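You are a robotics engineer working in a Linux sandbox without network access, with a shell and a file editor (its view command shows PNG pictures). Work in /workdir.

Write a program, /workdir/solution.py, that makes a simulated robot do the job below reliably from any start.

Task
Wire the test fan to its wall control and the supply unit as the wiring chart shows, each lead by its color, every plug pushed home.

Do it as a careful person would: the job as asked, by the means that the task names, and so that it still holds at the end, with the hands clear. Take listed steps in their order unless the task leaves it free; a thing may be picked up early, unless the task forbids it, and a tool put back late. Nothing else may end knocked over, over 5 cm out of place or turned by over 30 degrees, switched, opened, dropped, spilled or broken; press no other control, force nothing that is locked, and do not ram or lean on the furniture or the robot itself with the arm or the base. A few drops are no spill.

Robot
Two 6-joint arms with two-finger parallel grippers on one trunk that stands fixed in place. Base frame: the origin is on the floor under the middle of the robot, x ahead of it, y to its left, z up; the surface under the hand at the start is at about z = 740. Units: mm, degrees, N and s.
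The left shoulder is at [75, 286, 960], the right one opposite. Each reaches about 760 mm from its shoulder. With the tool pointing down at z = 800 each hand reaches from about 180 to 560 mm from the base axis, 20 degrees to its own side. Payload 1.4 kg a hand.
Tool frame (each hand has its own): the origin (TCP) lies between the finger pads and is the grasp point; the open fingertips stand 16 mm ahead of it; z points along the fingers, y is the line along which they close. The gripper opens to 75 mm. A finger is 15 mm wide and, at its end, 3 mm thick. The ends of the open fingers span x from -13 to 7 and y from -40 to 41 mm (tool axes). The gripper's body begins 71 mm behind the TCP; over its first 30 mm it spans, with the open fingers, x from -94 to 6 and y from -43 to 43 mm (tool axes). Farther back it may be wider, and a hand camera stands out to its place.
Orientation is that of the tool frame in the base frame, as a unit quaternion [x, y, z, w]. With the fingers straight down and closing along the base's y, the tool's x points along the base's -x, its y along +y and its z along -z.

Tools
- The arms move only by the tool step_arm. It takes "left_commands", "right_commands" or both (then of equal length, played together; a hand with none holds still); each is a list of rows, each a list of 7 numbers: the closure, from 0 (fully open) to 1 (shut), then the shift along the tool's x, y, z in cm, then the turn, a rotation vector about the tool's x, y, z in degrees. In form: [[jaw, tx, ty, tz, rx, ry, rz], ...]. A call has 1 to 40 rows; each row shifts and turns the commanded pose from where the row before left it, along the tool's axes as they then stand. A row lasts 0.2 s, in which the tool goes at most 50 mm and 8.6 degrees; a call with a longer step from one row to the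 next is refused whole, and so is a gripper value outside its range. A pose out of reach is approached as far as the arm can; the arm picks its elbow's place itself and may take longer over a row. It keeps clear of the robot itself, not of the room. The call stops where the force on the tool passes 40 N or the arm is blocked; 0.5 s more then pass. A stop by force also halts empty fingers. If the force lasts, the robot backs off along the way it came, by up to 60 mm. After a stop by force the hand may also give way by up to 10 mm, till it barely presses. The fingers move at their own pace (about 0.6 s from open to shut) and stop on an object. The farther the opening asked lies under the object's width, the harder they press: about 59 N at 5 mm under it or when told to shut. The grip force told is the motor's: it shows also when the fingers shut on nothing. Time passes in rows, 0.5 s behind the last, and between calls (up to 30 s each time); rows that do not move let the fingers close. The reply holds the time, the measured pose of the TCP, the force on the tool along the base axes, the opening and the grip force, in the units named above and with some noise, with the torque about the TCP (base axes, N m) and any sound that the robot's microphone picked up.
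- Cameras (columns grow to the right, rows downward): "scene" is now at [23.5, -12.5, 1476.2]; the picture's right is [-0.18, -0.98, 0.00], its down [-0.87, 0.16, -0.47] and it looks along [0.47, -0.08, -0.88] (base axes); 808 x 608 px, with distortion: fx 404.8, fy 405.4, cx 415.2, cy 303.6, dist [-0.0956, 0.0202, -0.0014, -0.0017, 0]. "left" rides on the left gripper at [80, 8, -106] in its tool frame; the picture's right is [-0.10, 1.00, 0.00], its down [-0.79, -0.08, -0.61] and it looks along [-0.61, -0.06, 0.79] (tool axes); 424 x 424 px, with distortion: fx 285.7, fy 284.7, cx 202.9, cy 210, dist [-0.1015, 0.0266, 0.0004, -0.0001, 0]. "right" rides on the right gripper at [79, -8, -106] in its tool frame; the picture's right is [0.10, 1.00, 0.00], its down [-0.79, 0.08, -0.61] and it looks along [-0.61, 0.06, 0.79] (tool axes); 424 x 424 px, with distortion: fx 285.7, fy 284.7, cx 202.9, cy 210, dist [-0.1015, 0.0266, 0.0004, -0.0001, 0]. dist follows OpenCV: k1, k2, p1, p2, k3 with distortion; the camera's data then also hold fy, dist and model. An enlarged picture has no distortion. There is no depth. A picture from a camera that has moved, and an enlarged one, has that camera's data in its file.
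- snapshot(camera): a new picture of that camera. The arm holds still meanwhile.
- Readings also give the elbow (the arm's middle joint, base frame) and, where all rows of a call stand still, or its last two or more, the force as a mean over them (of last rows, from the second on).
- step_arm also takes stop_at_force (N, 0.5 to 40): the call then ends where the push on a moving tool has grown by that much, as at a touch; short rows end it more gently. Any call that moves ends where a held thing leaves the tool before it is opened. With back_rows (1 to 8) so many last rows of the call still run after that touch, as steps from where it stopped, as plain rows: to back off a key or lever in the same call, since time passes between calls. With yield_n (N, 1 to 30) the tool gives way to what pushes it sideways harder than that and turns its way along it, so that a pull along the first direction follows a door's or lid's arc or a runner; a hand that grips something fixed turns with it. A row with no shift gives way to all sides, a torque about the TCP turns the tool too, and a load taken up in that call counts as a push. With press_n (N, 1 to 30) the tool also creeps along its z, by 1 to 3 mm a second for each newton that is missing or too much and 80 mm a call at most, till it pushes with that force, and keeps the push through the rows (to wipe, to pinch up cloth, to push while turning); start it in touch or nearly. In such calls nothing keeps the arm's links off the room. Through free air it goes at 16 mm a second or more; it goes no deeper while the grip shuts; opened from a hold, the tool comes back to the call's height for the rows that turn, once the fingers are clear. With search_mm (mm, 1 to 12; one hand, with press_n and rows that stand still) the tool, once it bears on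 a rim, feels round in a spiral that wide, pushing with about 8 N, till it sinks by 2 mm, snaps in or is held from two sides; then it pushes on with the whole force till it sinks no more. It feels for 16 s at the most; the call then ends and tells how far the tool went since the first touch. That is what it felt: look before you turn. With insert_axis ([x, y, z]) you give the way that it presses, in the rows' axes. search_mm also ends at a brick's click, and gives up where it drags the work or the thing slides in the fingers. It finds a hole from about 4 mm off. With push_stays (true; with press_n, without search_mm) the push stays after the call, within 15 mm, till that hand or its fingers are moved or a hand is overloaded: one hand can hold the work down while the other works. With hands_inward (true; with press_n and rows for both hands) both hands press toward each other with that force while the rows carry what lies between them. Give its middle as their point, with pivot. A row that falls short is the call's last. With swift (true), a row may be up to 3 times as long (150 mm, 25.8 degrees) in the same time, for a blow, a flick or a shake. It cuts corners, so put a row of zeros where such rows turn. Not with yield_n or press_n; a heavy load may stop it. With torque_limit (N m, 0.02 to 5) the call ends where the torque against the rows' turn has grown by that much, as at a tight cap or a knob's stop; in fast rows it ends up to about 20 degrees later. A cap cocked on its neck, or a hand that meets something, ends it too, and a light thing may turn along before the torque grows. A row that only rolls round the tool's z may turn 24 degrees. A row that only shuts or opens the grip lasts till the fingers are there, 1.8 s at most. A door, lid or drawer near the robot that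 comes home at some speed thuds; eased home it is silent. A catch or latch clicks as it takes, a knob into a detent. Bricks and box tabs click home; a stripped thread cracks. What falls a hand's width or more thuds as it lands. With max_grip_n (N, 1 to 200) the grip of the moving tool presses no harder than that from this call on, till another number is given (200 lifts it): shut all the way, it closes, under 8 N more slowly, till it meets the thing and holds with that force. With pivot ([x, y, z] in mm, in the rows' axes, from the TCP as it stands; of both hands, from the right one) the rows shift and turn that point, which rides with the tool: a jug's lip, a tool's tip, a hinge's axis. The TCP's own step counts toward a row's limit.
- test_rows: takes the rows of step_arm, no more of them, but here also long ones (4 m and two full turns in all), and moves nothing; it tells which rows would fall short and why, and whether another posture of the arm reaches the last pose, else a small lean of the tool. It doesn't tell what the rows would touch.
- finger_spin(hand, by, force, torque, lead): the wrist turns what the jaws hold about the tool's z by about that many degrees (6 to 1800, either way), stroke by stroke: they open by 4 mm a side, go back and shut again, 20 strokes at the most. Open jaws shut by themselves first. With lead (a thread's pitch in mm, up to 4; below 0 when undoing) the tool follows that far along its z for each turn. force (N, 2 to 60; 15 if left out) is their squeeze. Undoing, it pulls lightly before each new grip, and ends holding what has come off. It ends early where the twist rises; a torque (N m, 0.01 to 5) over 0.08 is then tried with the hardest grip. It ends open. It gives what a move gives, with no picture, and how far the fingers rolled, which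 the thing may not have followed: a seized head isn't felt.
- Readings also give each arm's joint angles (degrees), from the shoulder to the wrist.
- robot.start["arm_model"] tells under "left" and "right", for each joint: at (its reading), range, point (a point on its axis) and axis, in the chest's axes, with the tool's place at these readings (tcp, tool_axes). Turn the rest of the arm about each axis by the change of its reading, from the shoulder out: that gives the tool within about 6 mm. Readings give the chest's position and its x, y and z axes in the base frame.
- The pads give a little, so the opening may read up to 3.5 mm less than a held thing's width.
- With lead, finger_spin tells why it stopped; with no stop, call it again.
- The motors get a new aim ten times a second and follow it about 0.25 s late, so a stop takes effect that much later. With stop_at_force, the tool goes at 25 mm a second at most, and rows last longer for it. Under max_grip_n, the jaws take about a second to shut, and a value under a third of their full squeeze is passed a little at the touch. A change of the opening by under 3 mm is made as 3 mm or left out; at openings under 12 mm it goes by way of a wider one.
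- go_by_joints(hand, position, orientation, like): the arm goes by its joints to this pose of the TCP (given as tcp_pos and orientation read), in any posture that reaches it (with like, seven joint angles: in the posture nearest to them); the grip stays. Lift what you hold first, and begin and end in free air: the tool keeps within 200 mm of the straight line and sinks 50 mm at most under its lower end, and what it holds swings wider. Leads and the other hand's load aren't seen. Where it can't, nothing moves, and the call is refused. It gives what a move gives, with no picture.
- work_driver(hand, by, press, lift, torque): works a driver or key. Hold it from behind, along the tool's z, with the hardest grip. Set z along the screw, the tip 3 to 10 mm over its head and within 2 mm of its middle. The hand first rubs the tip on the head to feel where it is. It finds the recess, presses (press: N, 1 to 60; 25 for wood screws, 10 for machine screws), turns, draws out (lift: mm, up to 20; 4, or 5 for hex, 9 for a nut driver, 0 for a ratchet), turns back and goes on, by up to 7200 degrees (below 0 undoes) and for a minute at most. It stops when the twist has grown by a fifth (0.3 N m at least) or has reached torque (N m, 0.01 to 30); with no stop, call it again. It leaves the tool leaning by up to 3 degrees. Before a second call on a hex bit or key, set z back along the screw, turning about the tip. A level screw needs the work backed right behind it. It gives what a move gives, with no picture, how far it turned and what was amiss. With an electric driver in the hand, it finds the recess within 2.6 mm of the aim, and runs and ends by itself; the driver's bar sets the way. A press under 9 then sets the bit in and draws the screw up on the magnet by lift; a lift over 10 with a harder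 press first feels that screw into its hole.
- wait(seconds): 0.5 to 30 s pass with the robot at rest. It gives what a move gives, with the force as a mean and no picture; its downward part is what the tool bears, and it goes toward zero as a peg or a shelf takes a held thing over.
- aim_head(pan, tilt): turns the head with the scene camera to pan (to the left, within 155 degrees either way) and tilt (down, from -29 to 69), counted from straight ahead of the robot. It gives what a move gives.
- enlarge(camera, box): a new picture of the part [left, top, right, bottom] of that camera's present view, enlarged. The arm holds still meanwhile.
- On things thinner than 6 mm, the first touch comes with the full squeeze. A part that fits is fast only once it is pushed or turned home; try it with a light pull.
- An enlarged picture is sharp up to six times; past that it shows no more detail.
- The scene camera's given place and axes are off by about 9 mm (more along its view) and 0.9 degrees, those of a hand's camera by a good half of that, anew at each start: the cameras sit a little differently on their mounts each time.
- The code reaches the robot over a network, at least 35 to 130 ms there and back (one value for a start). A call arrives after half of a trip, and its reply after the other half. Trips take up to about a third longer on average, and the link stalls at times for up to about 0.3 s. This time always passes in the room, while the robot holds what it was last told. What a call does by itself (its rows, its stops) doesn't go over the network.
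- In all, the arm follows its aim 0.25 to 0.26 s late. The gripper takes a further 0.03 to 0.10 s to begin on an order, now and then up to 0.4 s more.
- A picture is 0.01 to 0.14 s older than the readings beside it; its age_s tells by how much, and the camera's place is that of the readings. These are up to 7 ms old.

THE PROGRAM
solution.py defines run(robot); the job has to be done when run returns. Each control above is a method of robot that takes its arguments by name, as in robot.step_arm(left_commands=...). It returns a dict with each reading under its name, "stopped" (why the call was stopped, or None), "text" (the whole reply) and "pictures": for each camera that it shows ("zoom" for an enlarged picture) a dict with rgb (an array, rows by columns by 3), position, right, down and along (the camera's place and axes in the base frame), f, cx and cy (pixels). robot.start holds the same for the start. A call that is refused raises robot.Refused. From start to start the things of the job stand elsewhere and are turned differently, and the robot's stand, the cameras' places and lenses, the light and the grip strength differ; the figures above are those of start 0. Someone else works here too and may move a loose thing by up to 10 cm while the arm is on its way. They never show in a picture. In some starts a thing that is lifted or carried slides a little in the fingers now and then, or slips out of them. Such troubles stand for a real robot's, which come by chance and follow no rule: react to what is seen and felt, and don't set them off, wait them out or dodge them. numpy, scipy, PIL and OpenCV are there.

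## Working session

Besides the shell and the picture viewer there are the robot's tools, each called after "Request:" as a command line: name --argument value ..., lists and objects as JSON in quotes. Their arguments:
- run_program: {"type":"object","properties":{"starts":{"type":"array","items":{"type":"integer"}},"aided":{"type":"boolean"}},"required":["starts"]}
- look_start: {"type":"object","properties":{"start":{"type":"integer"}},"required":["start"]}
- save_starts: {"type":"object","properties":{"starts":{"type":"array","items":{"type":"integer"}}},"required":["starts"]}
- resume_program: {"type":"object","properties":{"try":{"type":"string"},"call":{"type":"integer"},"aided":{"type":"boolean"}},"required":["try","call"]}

Start 0 reads:
clock: 0.0
left_tcp_pos: [262.3, 74.1, 994.8]
left_orientation: [0.002, 1.0, 0.006, -0.002]
left_contact_force: [-0.7, 0.7, -0.5]
left_moment: [0.02, 0.0, 0.04]
left_width: 74.9
left_grip_force: 0.1
left_joint angles: [42.7, 14.4, 0.0, 85.0, 81.3, 90.3, 42.5]
left_elbow: [122.9, 242.1, 1216.0]
right_tcp_pos: [279.4, -182.7, 1021.9]
right_orientation: [-0.001, 1.0, 0.003, 0.001]
right_contact_force: [-0.2, 0.5, -0.5]
right_moment: [0.0, 0.01, 0.02]
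right_width: 74.9
right_grip_force: 0.1
right_joint angles: [23.9, 4.0, 0.0, 90.9, 84.9, 89.8, 23.7]
right_elbow: [94.9, -284.1, 1222.9]
chest position: [-0.1, 0.0, 960.0]
chest axes: [[1.0, 0.0, 0.0], [0.0, 1.0, 0.0], [0.0, 0.0, 1.0]]
head pan, tilt: [-10.2, 61.8]
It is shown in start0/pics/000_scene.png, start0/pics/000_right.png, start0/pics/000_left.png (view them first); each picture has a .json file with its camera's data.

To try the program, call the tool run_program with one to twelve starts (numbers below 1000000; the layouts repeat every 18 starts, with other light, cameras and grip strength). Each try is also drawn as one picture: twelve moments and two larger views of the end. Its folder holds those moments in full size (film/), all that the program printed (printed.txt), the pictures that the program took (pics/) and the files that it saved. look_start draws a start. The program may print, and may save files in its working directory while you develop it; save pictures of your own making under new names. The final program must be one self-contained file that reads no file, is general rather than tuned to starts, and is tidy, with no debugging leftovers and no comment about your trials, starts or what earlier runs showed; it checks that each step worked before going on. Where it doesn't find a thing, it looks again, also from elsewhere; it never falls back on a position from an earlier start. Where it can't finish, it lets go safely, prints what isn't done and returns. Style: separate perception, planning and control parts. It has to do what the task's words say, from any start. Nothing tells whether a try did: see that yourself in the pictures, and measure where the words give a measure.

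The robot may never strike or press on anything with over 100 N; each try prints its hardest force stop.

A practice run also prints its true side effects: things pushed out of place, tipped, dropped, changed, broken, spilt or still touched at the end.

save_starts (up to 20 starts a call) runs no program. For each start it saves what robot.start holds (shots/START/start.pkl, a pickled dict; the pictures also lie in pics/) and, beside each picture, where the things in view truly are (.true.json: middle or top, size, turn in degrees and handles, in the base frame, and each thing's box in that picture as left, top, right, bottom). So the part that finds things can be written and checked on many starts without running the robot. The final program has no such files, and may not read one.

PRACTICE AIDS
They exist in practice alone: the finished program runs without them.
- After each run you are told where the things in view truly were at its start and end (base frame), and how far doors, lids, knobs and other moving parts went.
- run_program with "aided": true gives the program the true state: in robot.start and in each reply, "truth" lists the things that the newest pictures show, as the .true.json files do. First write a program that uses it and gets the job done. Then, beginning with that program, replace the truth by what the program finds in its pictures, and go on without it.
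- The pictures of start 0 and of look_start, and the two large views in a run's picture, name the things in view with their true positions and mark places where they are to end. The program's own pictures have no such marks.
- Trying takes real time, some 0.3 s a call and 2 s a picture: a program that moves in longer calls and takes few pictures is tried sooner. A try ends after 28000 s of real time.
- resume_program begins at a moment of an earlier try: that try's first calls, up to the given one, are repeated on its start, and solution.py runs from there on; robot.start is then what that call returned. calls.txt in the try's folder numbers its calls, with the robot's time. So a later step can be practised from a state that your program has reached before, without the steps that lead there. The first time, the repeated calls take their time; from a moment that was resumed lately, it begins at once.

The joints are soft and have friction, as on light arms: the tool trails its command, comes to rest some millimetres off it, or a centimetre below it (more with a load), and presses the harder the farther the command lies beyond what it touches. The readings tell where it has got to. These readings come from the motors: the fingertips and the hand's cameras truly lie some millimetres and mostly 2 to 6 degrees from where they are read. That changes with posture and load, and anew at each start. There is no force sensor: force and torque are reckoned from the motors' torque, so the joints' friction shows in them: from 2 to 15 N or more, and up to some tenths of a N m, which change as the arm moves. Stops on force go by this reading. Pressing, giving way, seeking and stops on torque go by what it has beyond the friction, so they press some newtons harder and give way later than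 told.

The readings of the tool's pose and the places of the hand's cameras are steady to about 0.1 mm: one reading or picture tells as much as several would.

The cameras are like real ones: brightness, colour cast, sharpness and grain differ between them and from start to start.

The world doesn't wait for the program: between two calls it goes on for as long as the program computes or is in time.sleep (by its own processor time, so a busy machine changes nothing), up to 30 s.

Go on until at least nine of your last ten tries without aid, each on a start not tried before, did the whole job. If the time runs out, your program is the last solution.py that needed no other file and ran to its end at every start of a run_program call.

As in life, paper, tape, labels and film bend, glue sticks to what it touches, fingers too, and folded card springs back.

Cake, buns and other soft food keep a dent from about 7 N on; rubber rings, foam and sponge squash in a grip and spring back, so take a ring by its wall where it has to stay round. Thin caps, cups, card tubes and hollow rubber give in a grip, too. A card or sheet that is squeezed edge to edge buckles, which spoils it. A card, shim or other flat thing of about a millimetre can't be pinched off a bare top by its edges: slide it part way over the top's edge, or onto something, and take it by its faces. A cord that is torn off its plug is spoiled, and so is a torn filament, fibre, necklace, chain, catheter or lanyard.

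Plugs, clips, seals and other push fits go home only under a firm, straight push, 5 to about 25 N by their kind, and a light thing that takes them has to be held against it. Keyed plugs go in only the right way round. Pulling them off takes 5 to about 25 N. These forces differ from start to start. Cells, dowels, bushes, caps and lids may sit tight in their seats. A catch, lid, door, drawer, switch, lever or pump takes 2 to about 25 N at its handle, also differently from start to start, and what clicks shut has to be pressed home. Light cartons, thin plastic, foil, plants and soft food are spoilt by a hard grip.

```bash
cd /workdir && ls -laR . | head -50 && cat start0/pics/*.json; nproc; free -g; python3 -V
```

```text
.:
total 16
drwxr-xr-x  4 agent agent 4096 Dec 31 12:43 .
drwxr-xr-x 22 root  root  4096 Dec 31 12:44 ..
drwxr-xr-x  2 agent agent 4096 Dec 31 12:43 pics
drwxr-xr-x  3 agent agent 4096 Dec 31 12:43 start0

./pics:
total 8
drwxr-xr-x 2 agent agent 4096 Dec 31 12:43 .
drwxr-xr-x 4 agent agent 4096 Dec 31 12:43 ..

./start0:
total 12
drwxr-xr-x 3 agent agent 4096 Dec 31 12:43 .
drwxr-xr-x 4 agent agent 4096 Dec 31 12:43 ..
drwxr-xr-x 2 agent agent 4096 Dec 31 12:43 pics

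./start0/pics:
total 1136
drwxr-xr-x 2 agent agent   4096 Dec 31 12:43 .
drwxr-xr-x 3 agent agent   4096 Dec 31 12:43 ..
-rw-r--r-- 1 agent agent    274 Jan  1  1970 000_left.json
-rw-r--r-- 1 agent agent 254302 Jan  1  1970 000_left.png
-rw-r--r-- 1 agent agent    274 Jan  1  1970 000_right.json
-rw-r--r-- 1 agent agent 292190 Jan  1  1970 000_right.png
-rw-r--r-- 1 agent agent    276 Jan  1  1970 000_scene.json
-rw-r--r-- 1 agent agent 589357 Jan  1  1970 000_scene.png
{"position": [182.1, 80.3, 1101.8], "right": [0.1012, 0.9948, 0.0126], "down": [0.7893, -0.088, 0.6077], "along": [0.6057, -0.0516, -0.7941], "f": 285.7, "cx": 202.9, "cy": 210.0, "fy": 284.7, "dist": [-0.1015, 0.0266, 0.0004, -0.0001, 0], "model": "radial", "age_s": 0.102}{"position": [198.9, -191.7, 1128.0], "right": [-0.0999, 0.995, 0.0053], "down": [0.7856, 0.0756, 0.614], "along": [0.6106, 0.0655, -0.7893], "f": 285.7, "cx": 202.9, "cy": 210.0, "fy": 284.7, "dist": [-0.1015, 0.0266, 0.0004, -0.0001, 0], "model": "radial", "age_s": 0.089}{"position": [23.5, -12.5, 1476.2], "right": [-0.1778, -0.9841, 0.0], "down": [-0.8672, 0.1567, -0.4727], "along": [0.4652, -0.0841, -0.8812], "f": 404.8, "cx": 415.2, "cy": 303.6, "fy": 405.4, "dist": [-0.0956, 0.0202, -0.0014, -0.0017, 0], "model": "radial", "age_s": 0.083}2
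               total        used        free      shared  buff/cache   available
Mem:               3           0           3           0           0           3
Swap:              0           0           0
Python 3.13.15
```

View /workdir/start0/pics/000_scene.png

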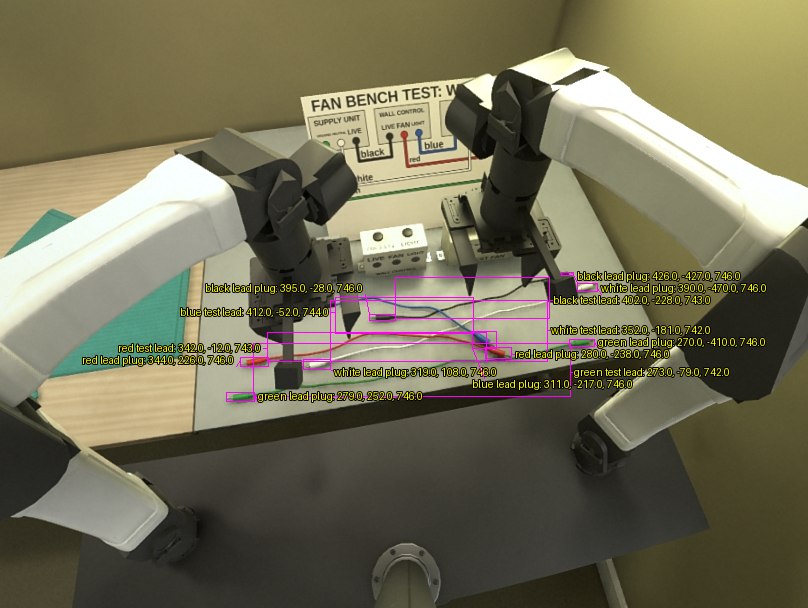

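View /workdir/start0/pics/000_right.png

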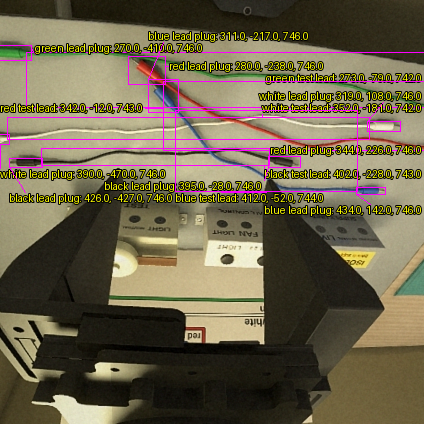

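View /workdir/start0/pics/000_left.png

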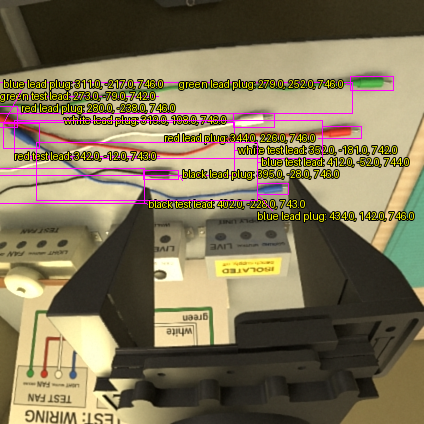

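Request:
save_starts --starts '[0,1,2,3,4,5,6,7,8,9,10,11,12,13,14,15,16,17]'

```text
shots/0: start.pkl, pics/000_scene.true.json, pics/000_right.true.json, pics/000_left.true.json
shots/1: start.pkl, pics/000_scene.true.json, pics/000_right.true.json, pics/000_left.true.json
shots/2: start.pkl, pics/000_scene.true.json, pics/000_right.true.json, pics/000_left.true.json
shots/3: start.pkl, pics/000_scene.true.json, pics/000_right.true.json, pics/000_left.true.json
shots/4: start.pkl, pics/000_scene.true.json, pics/000_right.true.json, pics/000_left.true.json
shots/5: start.pkl, pics/000_scene.true.json, pics/000_right.true.json, pics/000_left.true.json
shots/6: start.pkl, pics/000_scene.true.json, pics/000_right.true.json, pics/000_left.true.json
shots/7: start.pkl, pics/000_scene.true.json, pics/000_right.true.json, pics/000_left.true.json
shots/8: start.pkl, pics/000_scene.true.json, pics/000_right.true.json, pics/000_left.true.json
shots/9: start.pkl, pics/000_scene.true.json, pics/000_right.true.json, pics/000_left.true.json
shots/10: start.pkl, pics/000_scene.true.json, pics/000_right.true.json, pics/000_left.true.json
shots/11: start.pkl, pics/000_scene.true.json, pics/000_right.true.json, pics/000_left.true.json
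shots/12: start.pkl, pics/000_scene.true.json, pics/000_right.true.json, pics/000_left.true.json
shots/13: start.pkl, pics/000_scene.true.json, pics/000_right.true.json, pics/000_left.true.json
shots/14: start.pkl, pics/000_scene.true.json, pics/000_right.true.json, pics/000_left.true.json
shots/15: start.pkl, pics/000_scene.true.json, pics/000_right.true.json, pics/000_left.true.json
shots/16: start.pkl, pics/000_scene.true.json, pics/000_right.true.json, pics/000_left.true.json
shots/17: start.pkl, pics/000_scene.true.json, pics/000_right.true.json, pics/000_left.true.json
```

Request:
look_start --start 1

```text
clock: 0.0
left_tcp_pos: [267.0, 60.4, 995.1]
left_orientation: [0.002, 1.0, 0.0, 0.004]
left_contact_force: [0.7, -0.1, -0.5]
left_moment: [-0.05, 0.02, 0.02]
left_width: 74.9
left_grip_force: 0.1
left_joint angles: [43.8, 16.5, 0.0, 82.1, 81.1, 90.3, 43.6]
left_elbow: [128.1, 233.8, 1213.0]
right_tcp_pos: [300.0, -146.8, 994.8]
right_orientation: [-0.001, 1.0, 0.004, 0.004]
right_contact_force: [-0.6, 0.5, -0.2]
right_moment: [0.02, -0.04, 0.0]
right_width: 74.9
right_grip_force: 0.0
right_joint angles: [28.2, 10.6, 0.0, 89.5, 79.3, 89.7, 28.1]
right_elbow: [121.0, -267.9, 1218.9]
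chest position: [0.1, -0.1, 960.0]
chest axes: [[1.0, 0.0004, 0.0], [-0.0004, 1.0, 0.0], [0.0, 0.0, 1.0]]
head pan, tilt: [-7.9, 64.1]
pictures: runs/002_start1/pics/000_scene.png, runs/002_start1/pics/000_right.png, runs/002_start1/pics/000_left.png
```

```bash
cd /workdir && ls -R shots/0 && cat shots/0/pics/000_scene.true.json && python3 -c "
import pickle
s=pickle.load(open('shots/0/start.pkl','rb'))
for k,v in s.items():
    if k!='pictures': print(k,':',v)
for c,p in s['pictures'].items():
    print(c,{k:(v if k!='rgb' else v.shape) for k,v in p.items()})
"; pip list 2>/dev/null
```

```text
shots/0:
pics
start.pkl

shots/0/pics:
000_left.json
000_left.png
000_left.true.json
000_right.json
000_right.png
000_right.true.json
000_scene.json
000_scene.png
000_scene.true.json
{"time_s": 0.0, "things": [{"name": "green test lead", "centre": [273.0, -79.0, 742.0], "corners": [[279.0, 228.0, 746.0], [270.0, -386.0, 746.0], [270.0, -386.0, 746.0], [279.0, 228.0, 746.0]], "top_z": 746.0, "box": [253, 343, 570, 396]}, {"name": "green lead plug", "centre": [279.0, 252.0, 746.0], "size": [12.0, 12.0, 52.0], "yaw": -179.0, "tilt": 90, "foot_top_z": [740.0, 752.0], "box": [226, 392, 254, 401]}, {"name": "green lead plug", "centre": [270.0, -410.0, 746.0], "size": [12.0, 12.0, 52.0], "yaw": -176.0, "tilt": 90, "foot_top_z": [740.0, 752.0], "box": [569, 339, 594, 346]}, {"name": "white test lead", "centre": [352.0, -181.0, 742.0], "corners": [[322.0, 84.0, 746.0], [388.0, -446.0, 746.0], [388.0, -446.0, 746.0], [322.0, 84.0, 746.0]], "top_z": 746.0, "box": [330, 300, 547, 361]}, {"name": "white lead plug", "centre": [319.0, 108.0, 746.0], "size": [12.0, 12.0, 52.0], "yaw": -6.0, "tilt": 90, "foot_top_z": [740.0, 752.0], "box": [303, 359, 330, 369]}, {"name": "white lead plug", "centre":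 [390.0, -470.0, 746.0], "size": [12.0, 12.0, 52.0], "yaw": -171.0, "tilt": 90, "foot_top_z": [740.0, 752.0], "box": [577, 283, 597, 291]}, {"name": "red test lead", "centre": [342.0, -12.0, 743.0], "corners": [[293.0, -218.0, 746.0], [293.0, -218.0, 746.0], [345.0, 202.0, 746.0], [345.0, 202.0, 746.0]], "top_z": 746.0, "box": [267, 332, 486, 361]}, {"name": "red lead plug", "centre": [344.0, 226.0, 746.0], "size": [12.0, 12.0, 52.0], "yaw": 2.0, "tilt": 90, "foot_top_z": [739.0, 753.0], "box": [240, 357, 268, 366]}, {"name": "red lead plug", "centre": [280.0, -238.0, 746.0], "size": [12.0, 12.0, 52.0], "yaw": 149.0, "tilt": 90, "foot_top_z": [739.0, 753.0], "box": [485, 347, 511, 358]}, {"name": "black test lead", "centre": [402.0, -228.0, 743.0], "corners": [[392.0, -52.0, 746.0], [425.0, -403.0, 746.0], [425.0, -403.0, 746.0], [392.0, -52.0, 746.0]], "top_z": 746.0, "box": [395, 277, 549, 318]}, {"name": "black lead plug", "centre": [395.0, -28.0, 746.0], "size": [12.0, 12.0, 52.0], "yaw": -16.0, "tilt": 90, "foot_top_z": [740.0, 752.0], "box": [369, 314, 395, 320]}, {"name": "black lead plug", "centre": [426.0, -427.0, 746.0], "size": [12.0, 12.0, 52.0], "yaw": -1.0, "tilt": 90, "foot_top_z": [740.0, 752.0], "box": [561, 272, 573, 275]}, {"name": "blue test lead", "centre": [412.0, -52.0, 744.0], "corners": [[328.0, -200.0, 747.0], [328.0, -200.0, 747.0], [436.0, 118.0, 746.0], [436.0, 118.0, 746.0]], "top_z": 747.0, "box": [335, 297, 473, 333]}, {"name": "blue lead plug", "centre": [434.0, 142.0, 746.0], "size": [12.0, 12.0, 52.0], "yaw": -174.0, "tilt": 90, "foot_top_z": [739.0, 753.0]}, {"name": "blue lead plug", "centre": [311.0, -217.0, 746.0], "size": [12.0, 12.0, 52.0], "yaw": -29.0, "tilt": 87, "foot_top_z": [738.0, 754.0], "box": [472, 331, 496, 348]}]}stopped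 : None
text : clock: 0.0
left_tcp_pos: [262.3, 74.1, 994.8]
left_orientation: [0.002, 1.0, 0.006, -0.002]
left_contact_force: [-0.7, 0.7, -0.5]
left_moment: [0.02, 0.0, 0.04]
left_width: 74.9
left_grip_force: 0.1
left_joint angles: [42.7, 14.4, 0.0, 85.0, 81.3, 90.3, 42.5]
left_elbow: [122.9, 242.1, 1216.0]
right_tcp_pos: [279.4, -182.7, 1021.9]
right_orientation: [-0.001, 1.0, 0.003, 0.001]
right_contact_force: [-0.2, 0.5, -0.5]
right_moment: [0.0, 0.01, 0.02]
right_width: 74.9
right_grip_force: 0.1
right_joint angles: [23.9, 4.0, 0.0, 90.9, 84.9, 89.8, 23.7]
right_elbow: [94.9, -284.1, 1222.9]
chest position: [-0.1, 0.0, 960.0]
chest axes: [[1.0, 0.0, 0.0], [0.0, 1.0, 0.0], [0.0, 0.0, 1.0]]
head pan, tilt: [-10.2, 61.8]
clock : 0.0
left_tcp_pos : [262.3, 74.1, 994.8]
left_orientation : [0.002, 1.0, 0.006, -0.002]
left_contact_force : [-0.7, 0.7, -0.5]
left_moment : [0.02, 0.0, 0.04]
left_width : 74.9
left_grip_force : 0.1
left_joint angles : [42.7, 14.4, 0.0, 85.0, 81.3, 90.3, 42.5]
left_elbow : [122.9, 242.1, 1216.0]
right_tcp_pos : [279.4, -182.7, 1021.9]
right_orientation : [-0.001, 1.0, 0.003, 0.001]
right_contact_force : [-0.2, 0.5, -0.5]
right_moment : [0.0, 0.01, 0.02]
right_width : 74.9
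right_grip_force : 0.1
right_joint angles : [23.9, 4.0, 0.0, 90.9, 84.9, 89.8, 23.7]
right_elbow : [94.9, -284.1, 1222.9]
chest position : [-0.1, 0.0, 960.0]
chest axes : [[1.0, 0.0, 0.0], [0.0, 1.0, 0.0], [0.0, 0.0, 1.0]]
head pan, tilt : [-10.2, 61.8]
arm_model : {'left': {'at': [42.74, 14.41, 0.0, 84.96, 81.3, 90.33, 42.54], 'range': [[-148.0, 173.0], [-88.0, 118.0], [0.0, 0.0], [2.0, 175.0], [-88.0, 88.0], [2.0, 178.0], [-118.0, 118.0]], 'point': [[60.0, 300.0, -40.9], [74.7, 286.4, 0.0], [74.7, 286.4, 0.0], [122.9, 241.8, 255.7], [307.6, 71.1, 275.0], [336.0, 44.9, 200.5], [306.8, 72.2, 165.7]], 'axis': [[0.0, 0.0, -1.0], [0.6787, 0.7344, 0.0], [0.0, 0.0, 0.0], [0.6787, 0.7344, 0.0], [0.6787, 0.7344, 0.0], [0.7343, -0.6787, -0.0117], [0.0047, -0.0123, 0.9999]], 'slides': [False, False, False, False, False, False, False], 'tcp': [262.2, 73.9, 34.9], 'tool_axes': [[-1.0, 0.0036, 0.0047], [0.0037, 0.9999, 0.0122], [-0.0047, 0.0123, -0.9999]]}, 'right': {'at': [23.88, 3.99, 0.0, 90.9, 84.93, 89.79, 23.75], 'range': [[-148.0, 173.0], [-88.0, 118.0], [0.0, 0.0], [2.0, 175.0], [-88.0, 88.0], [2.0, 178.0], [-118.0, 118.0]], 'point': [[60.0, -300.0, -40.9], [78.3, -291.9, 0.0], [78.3, -291.9, 0.0], [95.1, -284.4, 263.4], [323.0, -183.6, 302.3], [359.3, -167.5, 228.4], [323.2, -183.3, 193.0]], 'axis': [[0.0, 0.0, 1.0], [-0.4048, 0.9144, 0.0], [0.0, 0.0, 0.0], [-0.4048, 0.9144, 0.0], [-0.4048, 0.9144, 0.0], [-0.9144, -0.4048, -0.0033], [0.0015, 0.0047, -1.0]], 'slides': [False, False, False, False, False, False, False], 'tcp': [279.4, -182.8, 61.9], 'tool_axes': [[-1.0, -0.0023, -0.0015], [-0.0023, 1.0, 0.0047], [0.0015, 0.0047, -1.0]]}}
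scene {'position': array([  23.5,  -12.5, 1476.2]), 'right': array([-0.1778, -0.9841,  0.    ]), 'down': array([-0.8672,  0.1567, -0.4727]), 'along': array([ 0.4652, -0.0841, -0.8812]), 'f': 404.8, 'cx': 415.2, 'cy': 303.6, 'fy': 405.4, 'dist': array([-0.0956,  0.0202, -0.0014, -0.0017,  0.    ]), 'model': 'radial', 'age_s': 0.083, 'rgb': (608, 808, 3)}
right {'position': array([ 198.9, -191.7, 1128. ]), 'right': array([-0.0999,  0.995 ,  0.0053]), 'down': array([0.7856, 0.0756, 0.614 ]), 'along': array([ 0.6106,  0.0655, -0.7893]), 'f': 285.7, 'cx': 202.9, 'cy': 210.0, 'fy': 284.7, 'dist': array([-1.015e-01,  2.660e-02,  4.000e-04, -1.000e-04,  0.000e+00]), 'model': 'radial', 'age_s': 0.089, 'rgb': (424, 424, 3)}
left {'position': array([ 182.1,   80.3, 1101.8]), 'right': array([0.1012, 0.9948, 0.0126]), 'down': array([ 0.7893, -0.088 ,  0.6077]), 'along': array([ 0.6057, -0.0516, -0.7941]), 'f': 285.7, 'cx': 202.9, 'cy': 210.0, 'fy': 284.7, 'dist': array([-1.015e-01,  2.660e-02,  4.000e-04, -1.000e-04,  0.000e+00]), 'model': 'radial', 'age_s': 0.102, 'rgb': (424, 424, 3)}
```

View /workdir/runs/002_start1/pics/000_scene.png

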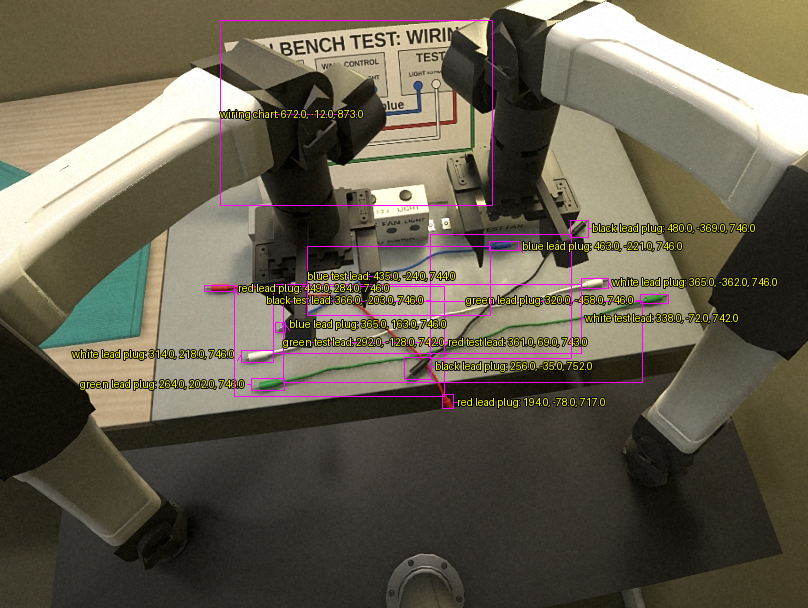

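```bash
cd /workdir && cat > /tmp/m.py <<'E'
import json,pickle,numpy as np
from PIL import Image
for s in range(18):
    seen={}
    for c in ['scene','left','right']:
        for t in json.load(open(f'shots/{s}/pics/000_{c}.true.json'))['things']:
            seen[(t['name'],tuple(t['centre']))]=t
    print('---',s)
    for k in sorted(seen):
        t=seen[k]
        if 'test lead' in k[0]: continue
        print('  ',k[0],t['centre'],t.get('size'),t.get('yaw'),t.get('tilt'),{a:b for a,b in t.items() if a not in('name','centre','size','yaw','tilt','box','foot_top_z')})
for j in range(3):
    W=Image.new('RGB',(808*2,608*3))
    for i in range(6):
        s=j*6+i
        p=pickle.load(open(f'shots/{s}/start.pkl','rb'))
        W.paste(Image.fromarray(p['pictures']['scene']['rgb']),(808*(i%2),608*(i//2)))
    W.save(f'pics/all{j}.png')
E
python3 /tmp/m.py; python3 -c "
import cv2,scipy,numpy,PIL;print(cv2.__version__,scipy.__version__,numpy.__version__,PIL.__version__)"; python3 -c "import torch"; python3 -c "import matplotlib"; python3 -c "import sklearn"; which gcc g++ cc
```

```text
--- 0
   black lead plug [395.0, -28.0, 746.0] [12.0, 12.0, 52.0] -16.0 90 {}
   black lead plug [426.0, -427.0, 746.0] [12.0, 12.0, 52.0] -1.0 90 {}
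   blue lead plug [311.0, -217.0, 746.0] [12.0, 12.0, 52.0] -29.0 87 {}
   blue lead plug [434.0, 142.0, 746.0] [12.0, 12.0, 52.0] -174.0 90 {}
   green lead plug [270.0, -410.0, 746.0] [12.0, 12.0, 52.0] -176.0 90 {}
   green lead plug [279.0, 252.0, 746.0] [12.0, 12.0, 52.0] -179.0 90 {}
   red lead plug [280.0, -238.0, 746.0] [12.0, 12.0, 52.0] 149.0 90 {}
   red lead plug [344.0, 226.0, 746.0] [12.0, 12.0, 52.0] 2.0 90 {}
   white lead plug [319.0, 108.0, 746.0] [12.0, 12.0, 52.0] -6.0 90 {}
   white lead plug [390.0, -470.0, 746.0] [12.0, 12.0, 52.0] -171.0 90 {}
--- 1
   black lead plug [256.0, -35.0, 752.0] [12.0, 12.0, 52.0] -175.0 85 {}
   black lead plug [480.0, -369.0, 746.0] [12.0, 12.0, 52.0] 34.0 90 {}
   blue lead plug [365.0, 163.0, 746.0] [12.0, 12.0, 52.0] -159.0 89 {}
   blue lead plug [463.0, -221.0, 746.0] [12.0, 12.0, 52.0] 1.0 90 {}
   green lead plug [264.0, 202.0, 746.0] [12.0, 12.0, 52.0] -173.0 90 {}
   green lead plug [320.0, -458.0, 746.0] [12.0, 12.0, 52.0] -170.0 90 {}
   red lead plug [194.0, -78.0, 717.0] [12.0, 12.0, 52.0] 9.0 53 {}
   red lead plug [449.0, 284.0, 746.0] [12.0, 12.0, 52.0] 175.0 90 {}
   white lead plug [314.0, 218.0, 746.0] [12.0, 12.0, 52.0] -24.0 90 {}
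   white lead plug [365.0, -362.0, 746.0] [12.0, 12.0, 52.0] -168.0 90 {}
   wiring chart [672.0, -12.0, 873.0] [420.0, 193.0, 265.0] -91.0 0 {}
--- 2
   black lead plug [367.0, -207.0, 746.0] [12.0, 12.0, 52.0] -10.0 90 {}
   black lead plug [400.0, 194.0, 746.0] [12.0, 12.0, 52.0] -10.0 90 {}
   blue lead plug [478.0, -15.0, 746.0] [12.0, 12.0, 52.0] -6.0 90 {}
   blue lead plug [478.0, 387.0, 746.0] [12.0, 12.0, 52.0] -172.0 90 {}
   green lead plug [265.0, 303.0, 746.0] [12.0, 12.0, 52.0] -175.0 90 {}
   green lead plug [302.0, -358.0, 746.0] [12.0, 12.0, 52.0] -174.0 90 {}
   red lead plug [388.0, 371.0, 746.0] [12.0, 12.0, 52.0] 4.0 90 {}
   red lead plug [467.0, -104.0, 746.0] [12.0, 12.0, 52.0] -160.0 90 {}
   white lead plug [323.0, 277.0, 746.0] [12.0, 12.0, 52.0] -160.0 90 {}
   white lead plug [368.0, -303.0, 746.0] [12.0, 12.0, 52.0] -172.0 90 {}
--- 3
   black lead plug [388.0, 173.0, 746.0] [12.0, 12.0, 52.0] 6.0 90 {}
   black lead plug [467.0, -221.0, 746.0] [12.0, 12.0, 52.0] 5.0 90 {}
   blue lead plug [427.0, 279.0, 746.0] [12.0, 12.0, 52.0] -164.0 90 {}
   blue lead plug [486.0, -118.0, 746.0] [12.0, 12.0, 52.0] 2.0 90 {}
   green lead plug [264.0, 333.0, 746.0] [12.0, 12.0, 52.0] -171.0 90 {}
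   green lead plug [388.0, -309.0, 746.0] [12.0, 12.0, 52.0] -167.0 90 {}
   red lead plug [335.0, -159.0, 746.0] [12.0, 12.0, 52.0] -7.0 90 {}
   red lead plug [354.0, 316.0, 746.0] [12.0, 12.0, 52.0] 179.0 90 {}
   white lead plug [303.0, -238.0, 746.0] [12.0, 12.0, 52.0] -2.0 90 {}
   white lead plug [318.0, 342.0, 746.0] [12.0, 12.0, 52.0] -179.0 90 {}
   wiring chart [680.0, 141.0, 873.0] [420.0, 193.0, 265.0] -96.0 0 {}
--- 4
   black lead plug [201.0, -499.0, 746.0] [12.0, 12.0, 52.0] 126.0 90 {}
   black lead plug [537.0, -288.0, 746.0] [12.0, 12.0, 52.0] -67.0 89 {}
   blue lead plug [369.0, -434.0, 746.0] [12.0, 12.0, 52.0] -147.0 90 {}
   blue lead plug [643.0, -145.0, 746.0] [12.0, 12.0, 52.0] 143.0 90 {}
   green lead plug [623.0, -77.0, 746.0] [12.0, 12.0, 52.0] -49.0 90 {}
   red lead plug [206.0, -419.0, 746.0] [12.0, 12.0, 52.0] 143.0 90 {}
   red lead plug [545.0, -87.0, 746.0] [12.0, 12.0, 52.0] -61.0 90 {}
   white lead plug [218.0, -361.0, 746.0] [12.0, 12.0, 52.0] -53.0 90 {}
   white lead plug [684.0, -18.0, 746.0] [12.0, 12.0, 52.0] 127.0 90 {}
--- 5
   black lead plug [398.0, 87.0, 746.0] [12.0, 12.0, 52.0] 78.0 89 {}
   black lead plug [530.0, -292.0, 746.0] [12.0, 12.0, 52.0] 11.0 90 {}
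   blue lead plug [496.0, 319.0, 746.0] [12.0, 12.0, 52.0] -169.0 90 {}
   blue lead plug [523.0, -82.0, 746.0] [12.0, 12.0, 52.0] -2.0 90 {}
   green lead plug [399.0, 334.0, 746.0] [12.0, 12.0, 52.0] -179.0 90 {}
   green lead plug [438.0, -321.0, 746.0] [12.0, 12.0, 52.0] -177.0 90 {}
   red lead plug [393.0, -166.0, 746.0] [12.0, 12.0, 52.0] 178.0 90 {}
   red lead plug [464.0, 311.0, 746.0] [12.0, 12.0, 52.0] -7.0 90 {}
   white lead plug [364.0, 300.0, 746.0] [12.0, 12.0, 52.0] -160.0 90 {}
   white lead plug [371.0, -282.0, 746.0] [12.0, 12.0, 52.0] -177.0 90 {}
--- 6
   black lead plug [415.0, -221.0, 746.0] [12.0, 12.0, 52.0] -7.0 90 {}
   black lead plug [479.0, 171.0, 746.0] [12.0, 12.0, 52.0] -3.0 90 {}
   blue lead plug [352.0, 1.0, 746.0] [12.0, 12.0, 52.0] -26.0 88 {}
   blue lead plug [471.0, 379.0, 746.0] [12.0, 12.0, 52.0] 174.0 90 {}
   green lead plug [283.0, 286.0, 746.0] [12.0, 12.0, 52.0] -170.0 90 {}
   green lead plug [372.0, -370.0, 746.0] [12.0, 12.0, 52.0] -169.0 90 {}
   red lead plug [354.0, 250.0, 746.0] [12.0, 12.0, 52.0] -1.0 90 {}
   red lead plug [484.0, -193.0, 747.0] [12.0, 12.0, 52.0] -174.0 83 {}
   white lead plug [389.0, 321.0, 746.0] [12.0, 12.0, 52.0] 1.0 90 {}
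   white lead plug [476.0, -247.0, 746.0] [12.0, 12.0, 52.0] -179.0 90 {}
--- 7
   black lead plug [308.0, -299.0, 746.0] [12.0, 12.0, 52.0] -34.0 88 {}
   black lead plug [443.0, 70.0, 746.0] [12.0, 12.0, 52.0] 175.0 89 {}
   blue lead plug [413.0, 101.0, 746.0] [12.0, 12.0, 52.0] 4.0 90 {}
   blue lead plug [458.0, -299.0, 746.0] [12.0, 12.0, 52.0] -172.0 90 {}
   green lead plug [272.0, 224.0, 746.0] [12.0, 12.0, 52.0] -167.0 90 {}
   green lead plug [406.0, -420.0, 746.0] [12.0, 12.0, 52.0] -164.0 90 {}
   red lead plug [306.0, 239.0, 746.0] [12.0, 12.0, 52.0] 15.0 90 {}
   red lead plug [353.0, -234.0, 746.0] [12.0, 12.0, 52.0] -180.0 89 {}
   white lead plug [311.0, -357.0, 746.0] [12.0, 12.0, 52.0] -10.0 90 {}
   white lead plug [386.0, 214.0, 746.0] [12.0, 12.0, 52.0] 173.0 90 {}
--- 8
   black lead plug [363.0, 127.0, 746.0] [12.0, 12.0, 52.0] -4.0 90 {}
   black lead plug [379.0, -275.0, 746.0] [12.0, 12.0, 52.0] -4.0 90 {}
   blue lead plug [436.0, -251.0, 746.0] [12.0, 12.0, 52.0] 2.0 90 {}
   blue lead plug [477.0, 141.0, 746.0] [12.0, 12.0, 52.0] 158.0 90 {}
   green lead plug [269.0, 391.0, 746.0] [12.0, 12.0, 52.0] -178.0 90 {}
   green lead plug [276.0, -271.0, 746.0] [12.0, 12.0, 52.0] -176.0 90 {}
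   red lead plug [309.0, 320.0, 746.0] [12.0, 12.0, 52.0] -2.0 90 {}
   red lead plug [350.0, -160.0, 746.0] [12.0, 12.0, 52.0] -161.0 90 {}
   white lead plug [389.0, 253.0, 746.0] [12.0, 12.0, 52.0] 180.0 90 {}
   white lead plug [416.0, -322.0, 746.0] [12.0, 12.0, 52.0] 8.0 90 {}
--- 9
   black lead plug [449.0, -24.0, 746.0] [12.0, 12.0, 52.0] -163.0 90 {}
   black lead plug [539.0, -416.0, 746.0] [12.0, 12.0, 52.0] 9.0 90 {}
   blue lead plug [384.0, 8.0, 747.0] [12.0, 12.0, 52.0] -139.0 88 {}
   blue lead plug [513.0, -347.0, 746.0] [12.0, 12.0, 52.0] 6.0 89 {}
   green lead plug [330.0, -475.0, 746.0] [12.0, 12.0, 52.0] -179.0 90 {}
   green lead plug [438.0, 161.0, 746.0] [12.0, 12.0, 52.0] 7.0 90 {}
   red lead plug [474.0, 254.0, 746.0] [12.0, 12.0, 52.0] 7.0 90 {}
   red lead plug [536.0, -224.0, 746.0] [12.0, 12.0, 52.0] -173.0 90 {}
   white lead plug [371.0, 190.0, 746.0] [12.0, 12.0, 52.0] -163.0 90 {}
   white lead plug [409.0, -388.0, 746.0] [12.0, 12.0, 52.0] -174.0 90 {}
--- 10
   black lead plug [480.0, -272.0, 746.0] [12.0, 12.0, 52.0] -10.0 90 {}
   black lead plug [515.0, 128.0, 746.0] [12.0, 12.0, 52.0] -10.0 90 {}
   blue lead plug [457.0, -102.0, 746.0] [12.0, 12.0, 52.0] -16.0 90 {}
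   blue lead plug [521.0, 295.0, 746.0] [12.0, 12.0, 52.0] 179.0 90 {}
   green lead plug [328.0, -284.0, 746.0] [12.0, 12.0, 52.0] -177.0 90 {}
   green lead plug [382.0, 376.0, 746.0] [12.0, 12.0, 52.0] 177.0 90 {}
   red lead plug [385.0, -223.0, 746.0] [12.0, 12.0, 52.0] 159.0 90 {}
   red lead plug [439.0, 248.0, 746.0] [12.0, 12.0, 52.0] -12.0 90 {}
   white lead plug [351.0, 175.0, 746.0] [12.0, 12.0, 52.0] -180.0 89 {}
   white lead plug [452.0, -394.0, 746.0] [12.0, 12.0, 52.0] 3.0 90 {}
--- 11
   black lead plug [453.0, 191.0, 746.0] [12.0, 12.0, 52.0] 10.0 90 {}
   black lead plug [518.0, -204.0, 746.0] [12.0, 12.0, 52.0] -170.0 92 {}
   blue lead plug [490.0, -200.0, 747.0] [12.0, 12.0, 52.0] 165.0 87 {}
   blue lead plug [490.0, 198.0, 746.0] [12.0, 12.0, 52.0] 13.0 90 {}
   green lead plug [415.0, -271.0, 746.0] [12.0, 12.0, 52.0] 172.0 90 {}
   green lead plug [430.0, 382.0, 746.0] [12.0, 12.0, 52.0] -3.0 90 {}
   red lead plug [399.0, -180.0, 746.0] [12.0, 12.0, 52.0] 0.0 90 {}
   red lead plug [444.0, 293.0, 746.0] [12.0, 12.0, 52.0] -6.0 90 {}
   white lead plug [359.0, 328.0, 746.0] [12.0, 12.0, 52.0] -158.0 90 {}
   white lead plug [366.0, -254.0, 746.0] [12.0, 12.0, 52.0] -177.0 90 {}
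--- 12
   black lead plug [466.0, -147.0, 746.0] [12.0, 12.0, 52.0] -7.0 90 {}
   black lead plug [478.0, 254.0, 746.0] [12.0, 12.0, 52.0] -7.0 90 {}
   blue lead plug [412.0, 174.0, 746.0] [12.0, 12.0, 52.0] -168.0 90 {}
   blue lead plug [443.0, -227.0, 746.0] [12.0, 12.0, 52.0] -1.0 90 {}
   green lead plug [273.0, -388.0, 746.0] [12.0, 12.0, 52.0] -178.0 90 {}
   green lead plug [284.0, 274.0, 746.0] [12.0, 12.0, 52.0] -179.0 90 {}
   red lead plug [352.0, -138.0, 746.0] [12.0, 12.0, 52.0] 179.0 90 {}
   red lead plug [411.0, 340.0, 746.0] [12.0, 12.0, 52.0] -11.0 90 {}
   white lead plug [293.0, -234.0, 746.0] [12.0, 12.0, 52.0] 179.0 90 {}
   white lead plug [331.0, 347.0, 746.0] [12.0, 12.0, 52.0] -165.0 90 {}
   wiring chart [692.0, -16.0, 873.0] [420.0, 193.0, 265.0] -80.0 0 {}
--- 13
   black lead plug [348.0, -217.0, 746.0] [12.0, 12.0, 52.0] -23.0 90 {}
   black lead plug [388.0, 184.0, 746.0] [12.0, 12.0, 52.0] -14.0 90 {}
   blue lead plug [440.0, -139.0, 746.0] [12.0, 12.0, 52.0] -2.0 90 {}
   blue lead plug [463.0, 262.0, 746.0] [12.0, 12.0, 52.0] 178.0 90 {}
   green lead plug [258.0, -275.0, 746.0] [12.0, 12.0, 52.0] -168.0 90 {}
   green lead plug [258.0, 387.0, 746.0] [12.0, 12.0, 52.0] -179.0 90 {}
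   red lead plug [355.0, -43.0, 746.0] [12.0, 12.0, 52.0] 180.0 90 {}
   red lead plug [395.0, 437.0, 746.0] [12.0, 12.0, 52.0] -6.0 90 {}
   white lead plug [332.0, 380.0, 746.0] [12.0, 12.0, 52.0] -8.0 90 {}
   white lead plug [468.0, -111.0, 747.0] [12.0, 12.0, 52.0] -119.0 86 {}
   wiring chart [699.0, 112.0, 873.0] [420.0, 193.0, 265.0] -100.0 0 {}
--- 14
   black lead plug [350.0, 197.0, 746.0] [12.0, 12.0, 52.0] 6.0 90 {}
   black lead plug [430.0, -195.0, 746.0] [12.0, 12.0, 52.0] 3.0 90 {}
   blue lead plug [352.0, -182.0, 746.0] [12.0, 12.0, 52.0] -8.0 90 {}
   blue lead plug [427.0, 212.0, 746.0] [12.0, 12.0, 52.0] 177.0 90 {}
   green lead plug [326.0, 387.0, 746.0] [12.0, 12.0, 52.0] -173.0 90 {}
   green lead plug [341.0, -274.0, 746.0] [12.0, 12.0, 52.0] 177.0 90 {}
   red lead plug [291.0, -162.0, 746.0] [12.0, 12.0, 52.0] -164.0 90 {}
   red lead plug [295.0, 319.0, 746.0] [12.0, 12.0, 52.0] -80.0 90 {}
   white lead plug [300.0, -242.0, 746.0] [12.0, 12.0, 52.0] -1.0 90 {}
   white lead plug [424.0, 322.0, 746.0] [12.0, 12.0, 52.0] 175.0 90 {}
   wiring chart [638.0, 44.0, 873.0] [420.0, 193.0, 265.0] -94.0 0 {}
--- 15
   black lead plug [374.0, 108.0, 746.0] [12.0, 12.0, 52.0] 4.0 90 {}
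   black lead plug [415.0, -292.0, 746.0] [12.0, 12.0, 52.0] -174.0 90 {}
   blue lead plug [453.0, -96.0, 746.0] [12.0, 12.0, 52.0] -128.0 90 {}
   blue lead plug [508.0, 302.0, 746.0] [12.0, 12.0, 52.0] -163.0 90 {}
   green lead plug [274.0, -366.0, 746.0] [12.0, 12.0, 52.0] 176.0 90 {}
   green lead plug [400.0, 282.0, 746.0] [12.0, 12.0, 52.0] 170.0 90 {}
   red lead plug [333.0, 184.0, 747.0] [12.0, 12.0, 52.0] -149.0 85 {}
   red lead plug [461.0, -274.0, 746.0] [12.0, 12.0, 52.0] 10.0 90 {}
   white lead plug [326.0, -270.0, 746.0] [12.0, 12.0, 52.0] 40.0 88 {}
   white lead plug [353.0, 290.0, 746.0] [12.0, 12.0, 52.0] 178.0 90 {}
   wiring chart [677.0, -83.0, 873.0] [420.0, 193.0, 265.0] -83.0 0 {}
--- 16
   black lead plug [433.0, 104.0, 746.0] [12.0, 12.0, 52.0] 10.0 90 {}
   blue lead plug [480.0, 360.0, 746.0] [12.0, 12.0, 52.0] -156.0 90 {}
   blue lead plug [574.0, -16.0, 749.0] [12.0, 12.0, 52.0] -66.0 92 {}
   green lead plug [310.0, 336.0, 746.0] [12.0, 12.0, 52.0] -170.0 90 {}
   green lead plug [400.0, -320.0, 746.0] [12.0, 12.0, 52.0] -169.0 90 {}
   red lead plug [400.0, 215.0, 746.0] [12.0, 12.0, 52.0] 6.0 90 {}
   red lead plug [493.0, -257.0, 746.0] [12.0, 12.0, 52.0] -158.0 90 {}
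   white lead plug [355.0, 243.0, 746.0] [12.0, 12.0, 52.0] -151.0 90 {}
   white lead plug [438.0, -333.0, 746.0] [12.0, 12.0, 52.0] -169.0 90 {}
--- 17
   black lead plug [454.0, -345.0, 746.0] [12.0, 12.0, 52.0] -5.0 90 {}
   black lead plug [531.0, 46.0, 746.0] [12.0, 12.0, 52.0] -7.0 90 {}
   blue lead plug [453.0, 108.0, 746.0] [12.0, 12.0, 52.0] -174.0 90 {}
   blue lead plug [498.0, -291.0, 746.0] [12.0, 12.0, 52.0] 4.0 90 {}
   green lead plug [333.0, 257.0, 746.0] [12.0, 12.0, 52.0] -171.0 90 {}
   green lead plug [404.0, -399.0, 746.0] [12.0, 12.0, 52.0] 3.0 90 {}
   red lead plug [410.0, -212.0, 746.0] [12.0, 12.0, 52.0] -167.0 90 {}
   red lead plug [424.0, 270.0, 746.0] [12.0, 12.0, 52.0] -8.0 90 {}
   white lead plug [376.0, -342.0, 746.0] [12.0, 12.0, 52.0] 177.0 90 {}
   white lead plug [380.0, 235.0, 746.0] [12.0, 12.0, 52.0] -1.0 90 {}
4.12.0 1.16.1 2.3.5 12.3.0Traceback (most recent call last):
  File "<string>", line 1, in <module>
    import torch
ModuleNotFoundError: No module named 'torch'
Traceback (most recent call last):
  File "<string>", line 1, in <module>
    import matplotlib
ModuleNotFoundError: No module named 'matplotlib'
Traceback (most recent call last):
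  File "<string>", line 1, in <module>
    import sklearn
ModuleNotFoundError: No module named 'sklearn'
which: no gcc in (/usr/local/sbin:/usr/local/bin:/usr/sbin:/usr/bin:/sbin:/bin)
which: no g++ in (/usr/local/sbin:/usr/local/bin:/usr/sbin:/usr/bin:/sbin:/bin)
which: no cc in (/usr/local/sbin:/usr/local/bin:/usr/sbin:/usr/bin:/sbin:/bin)
```

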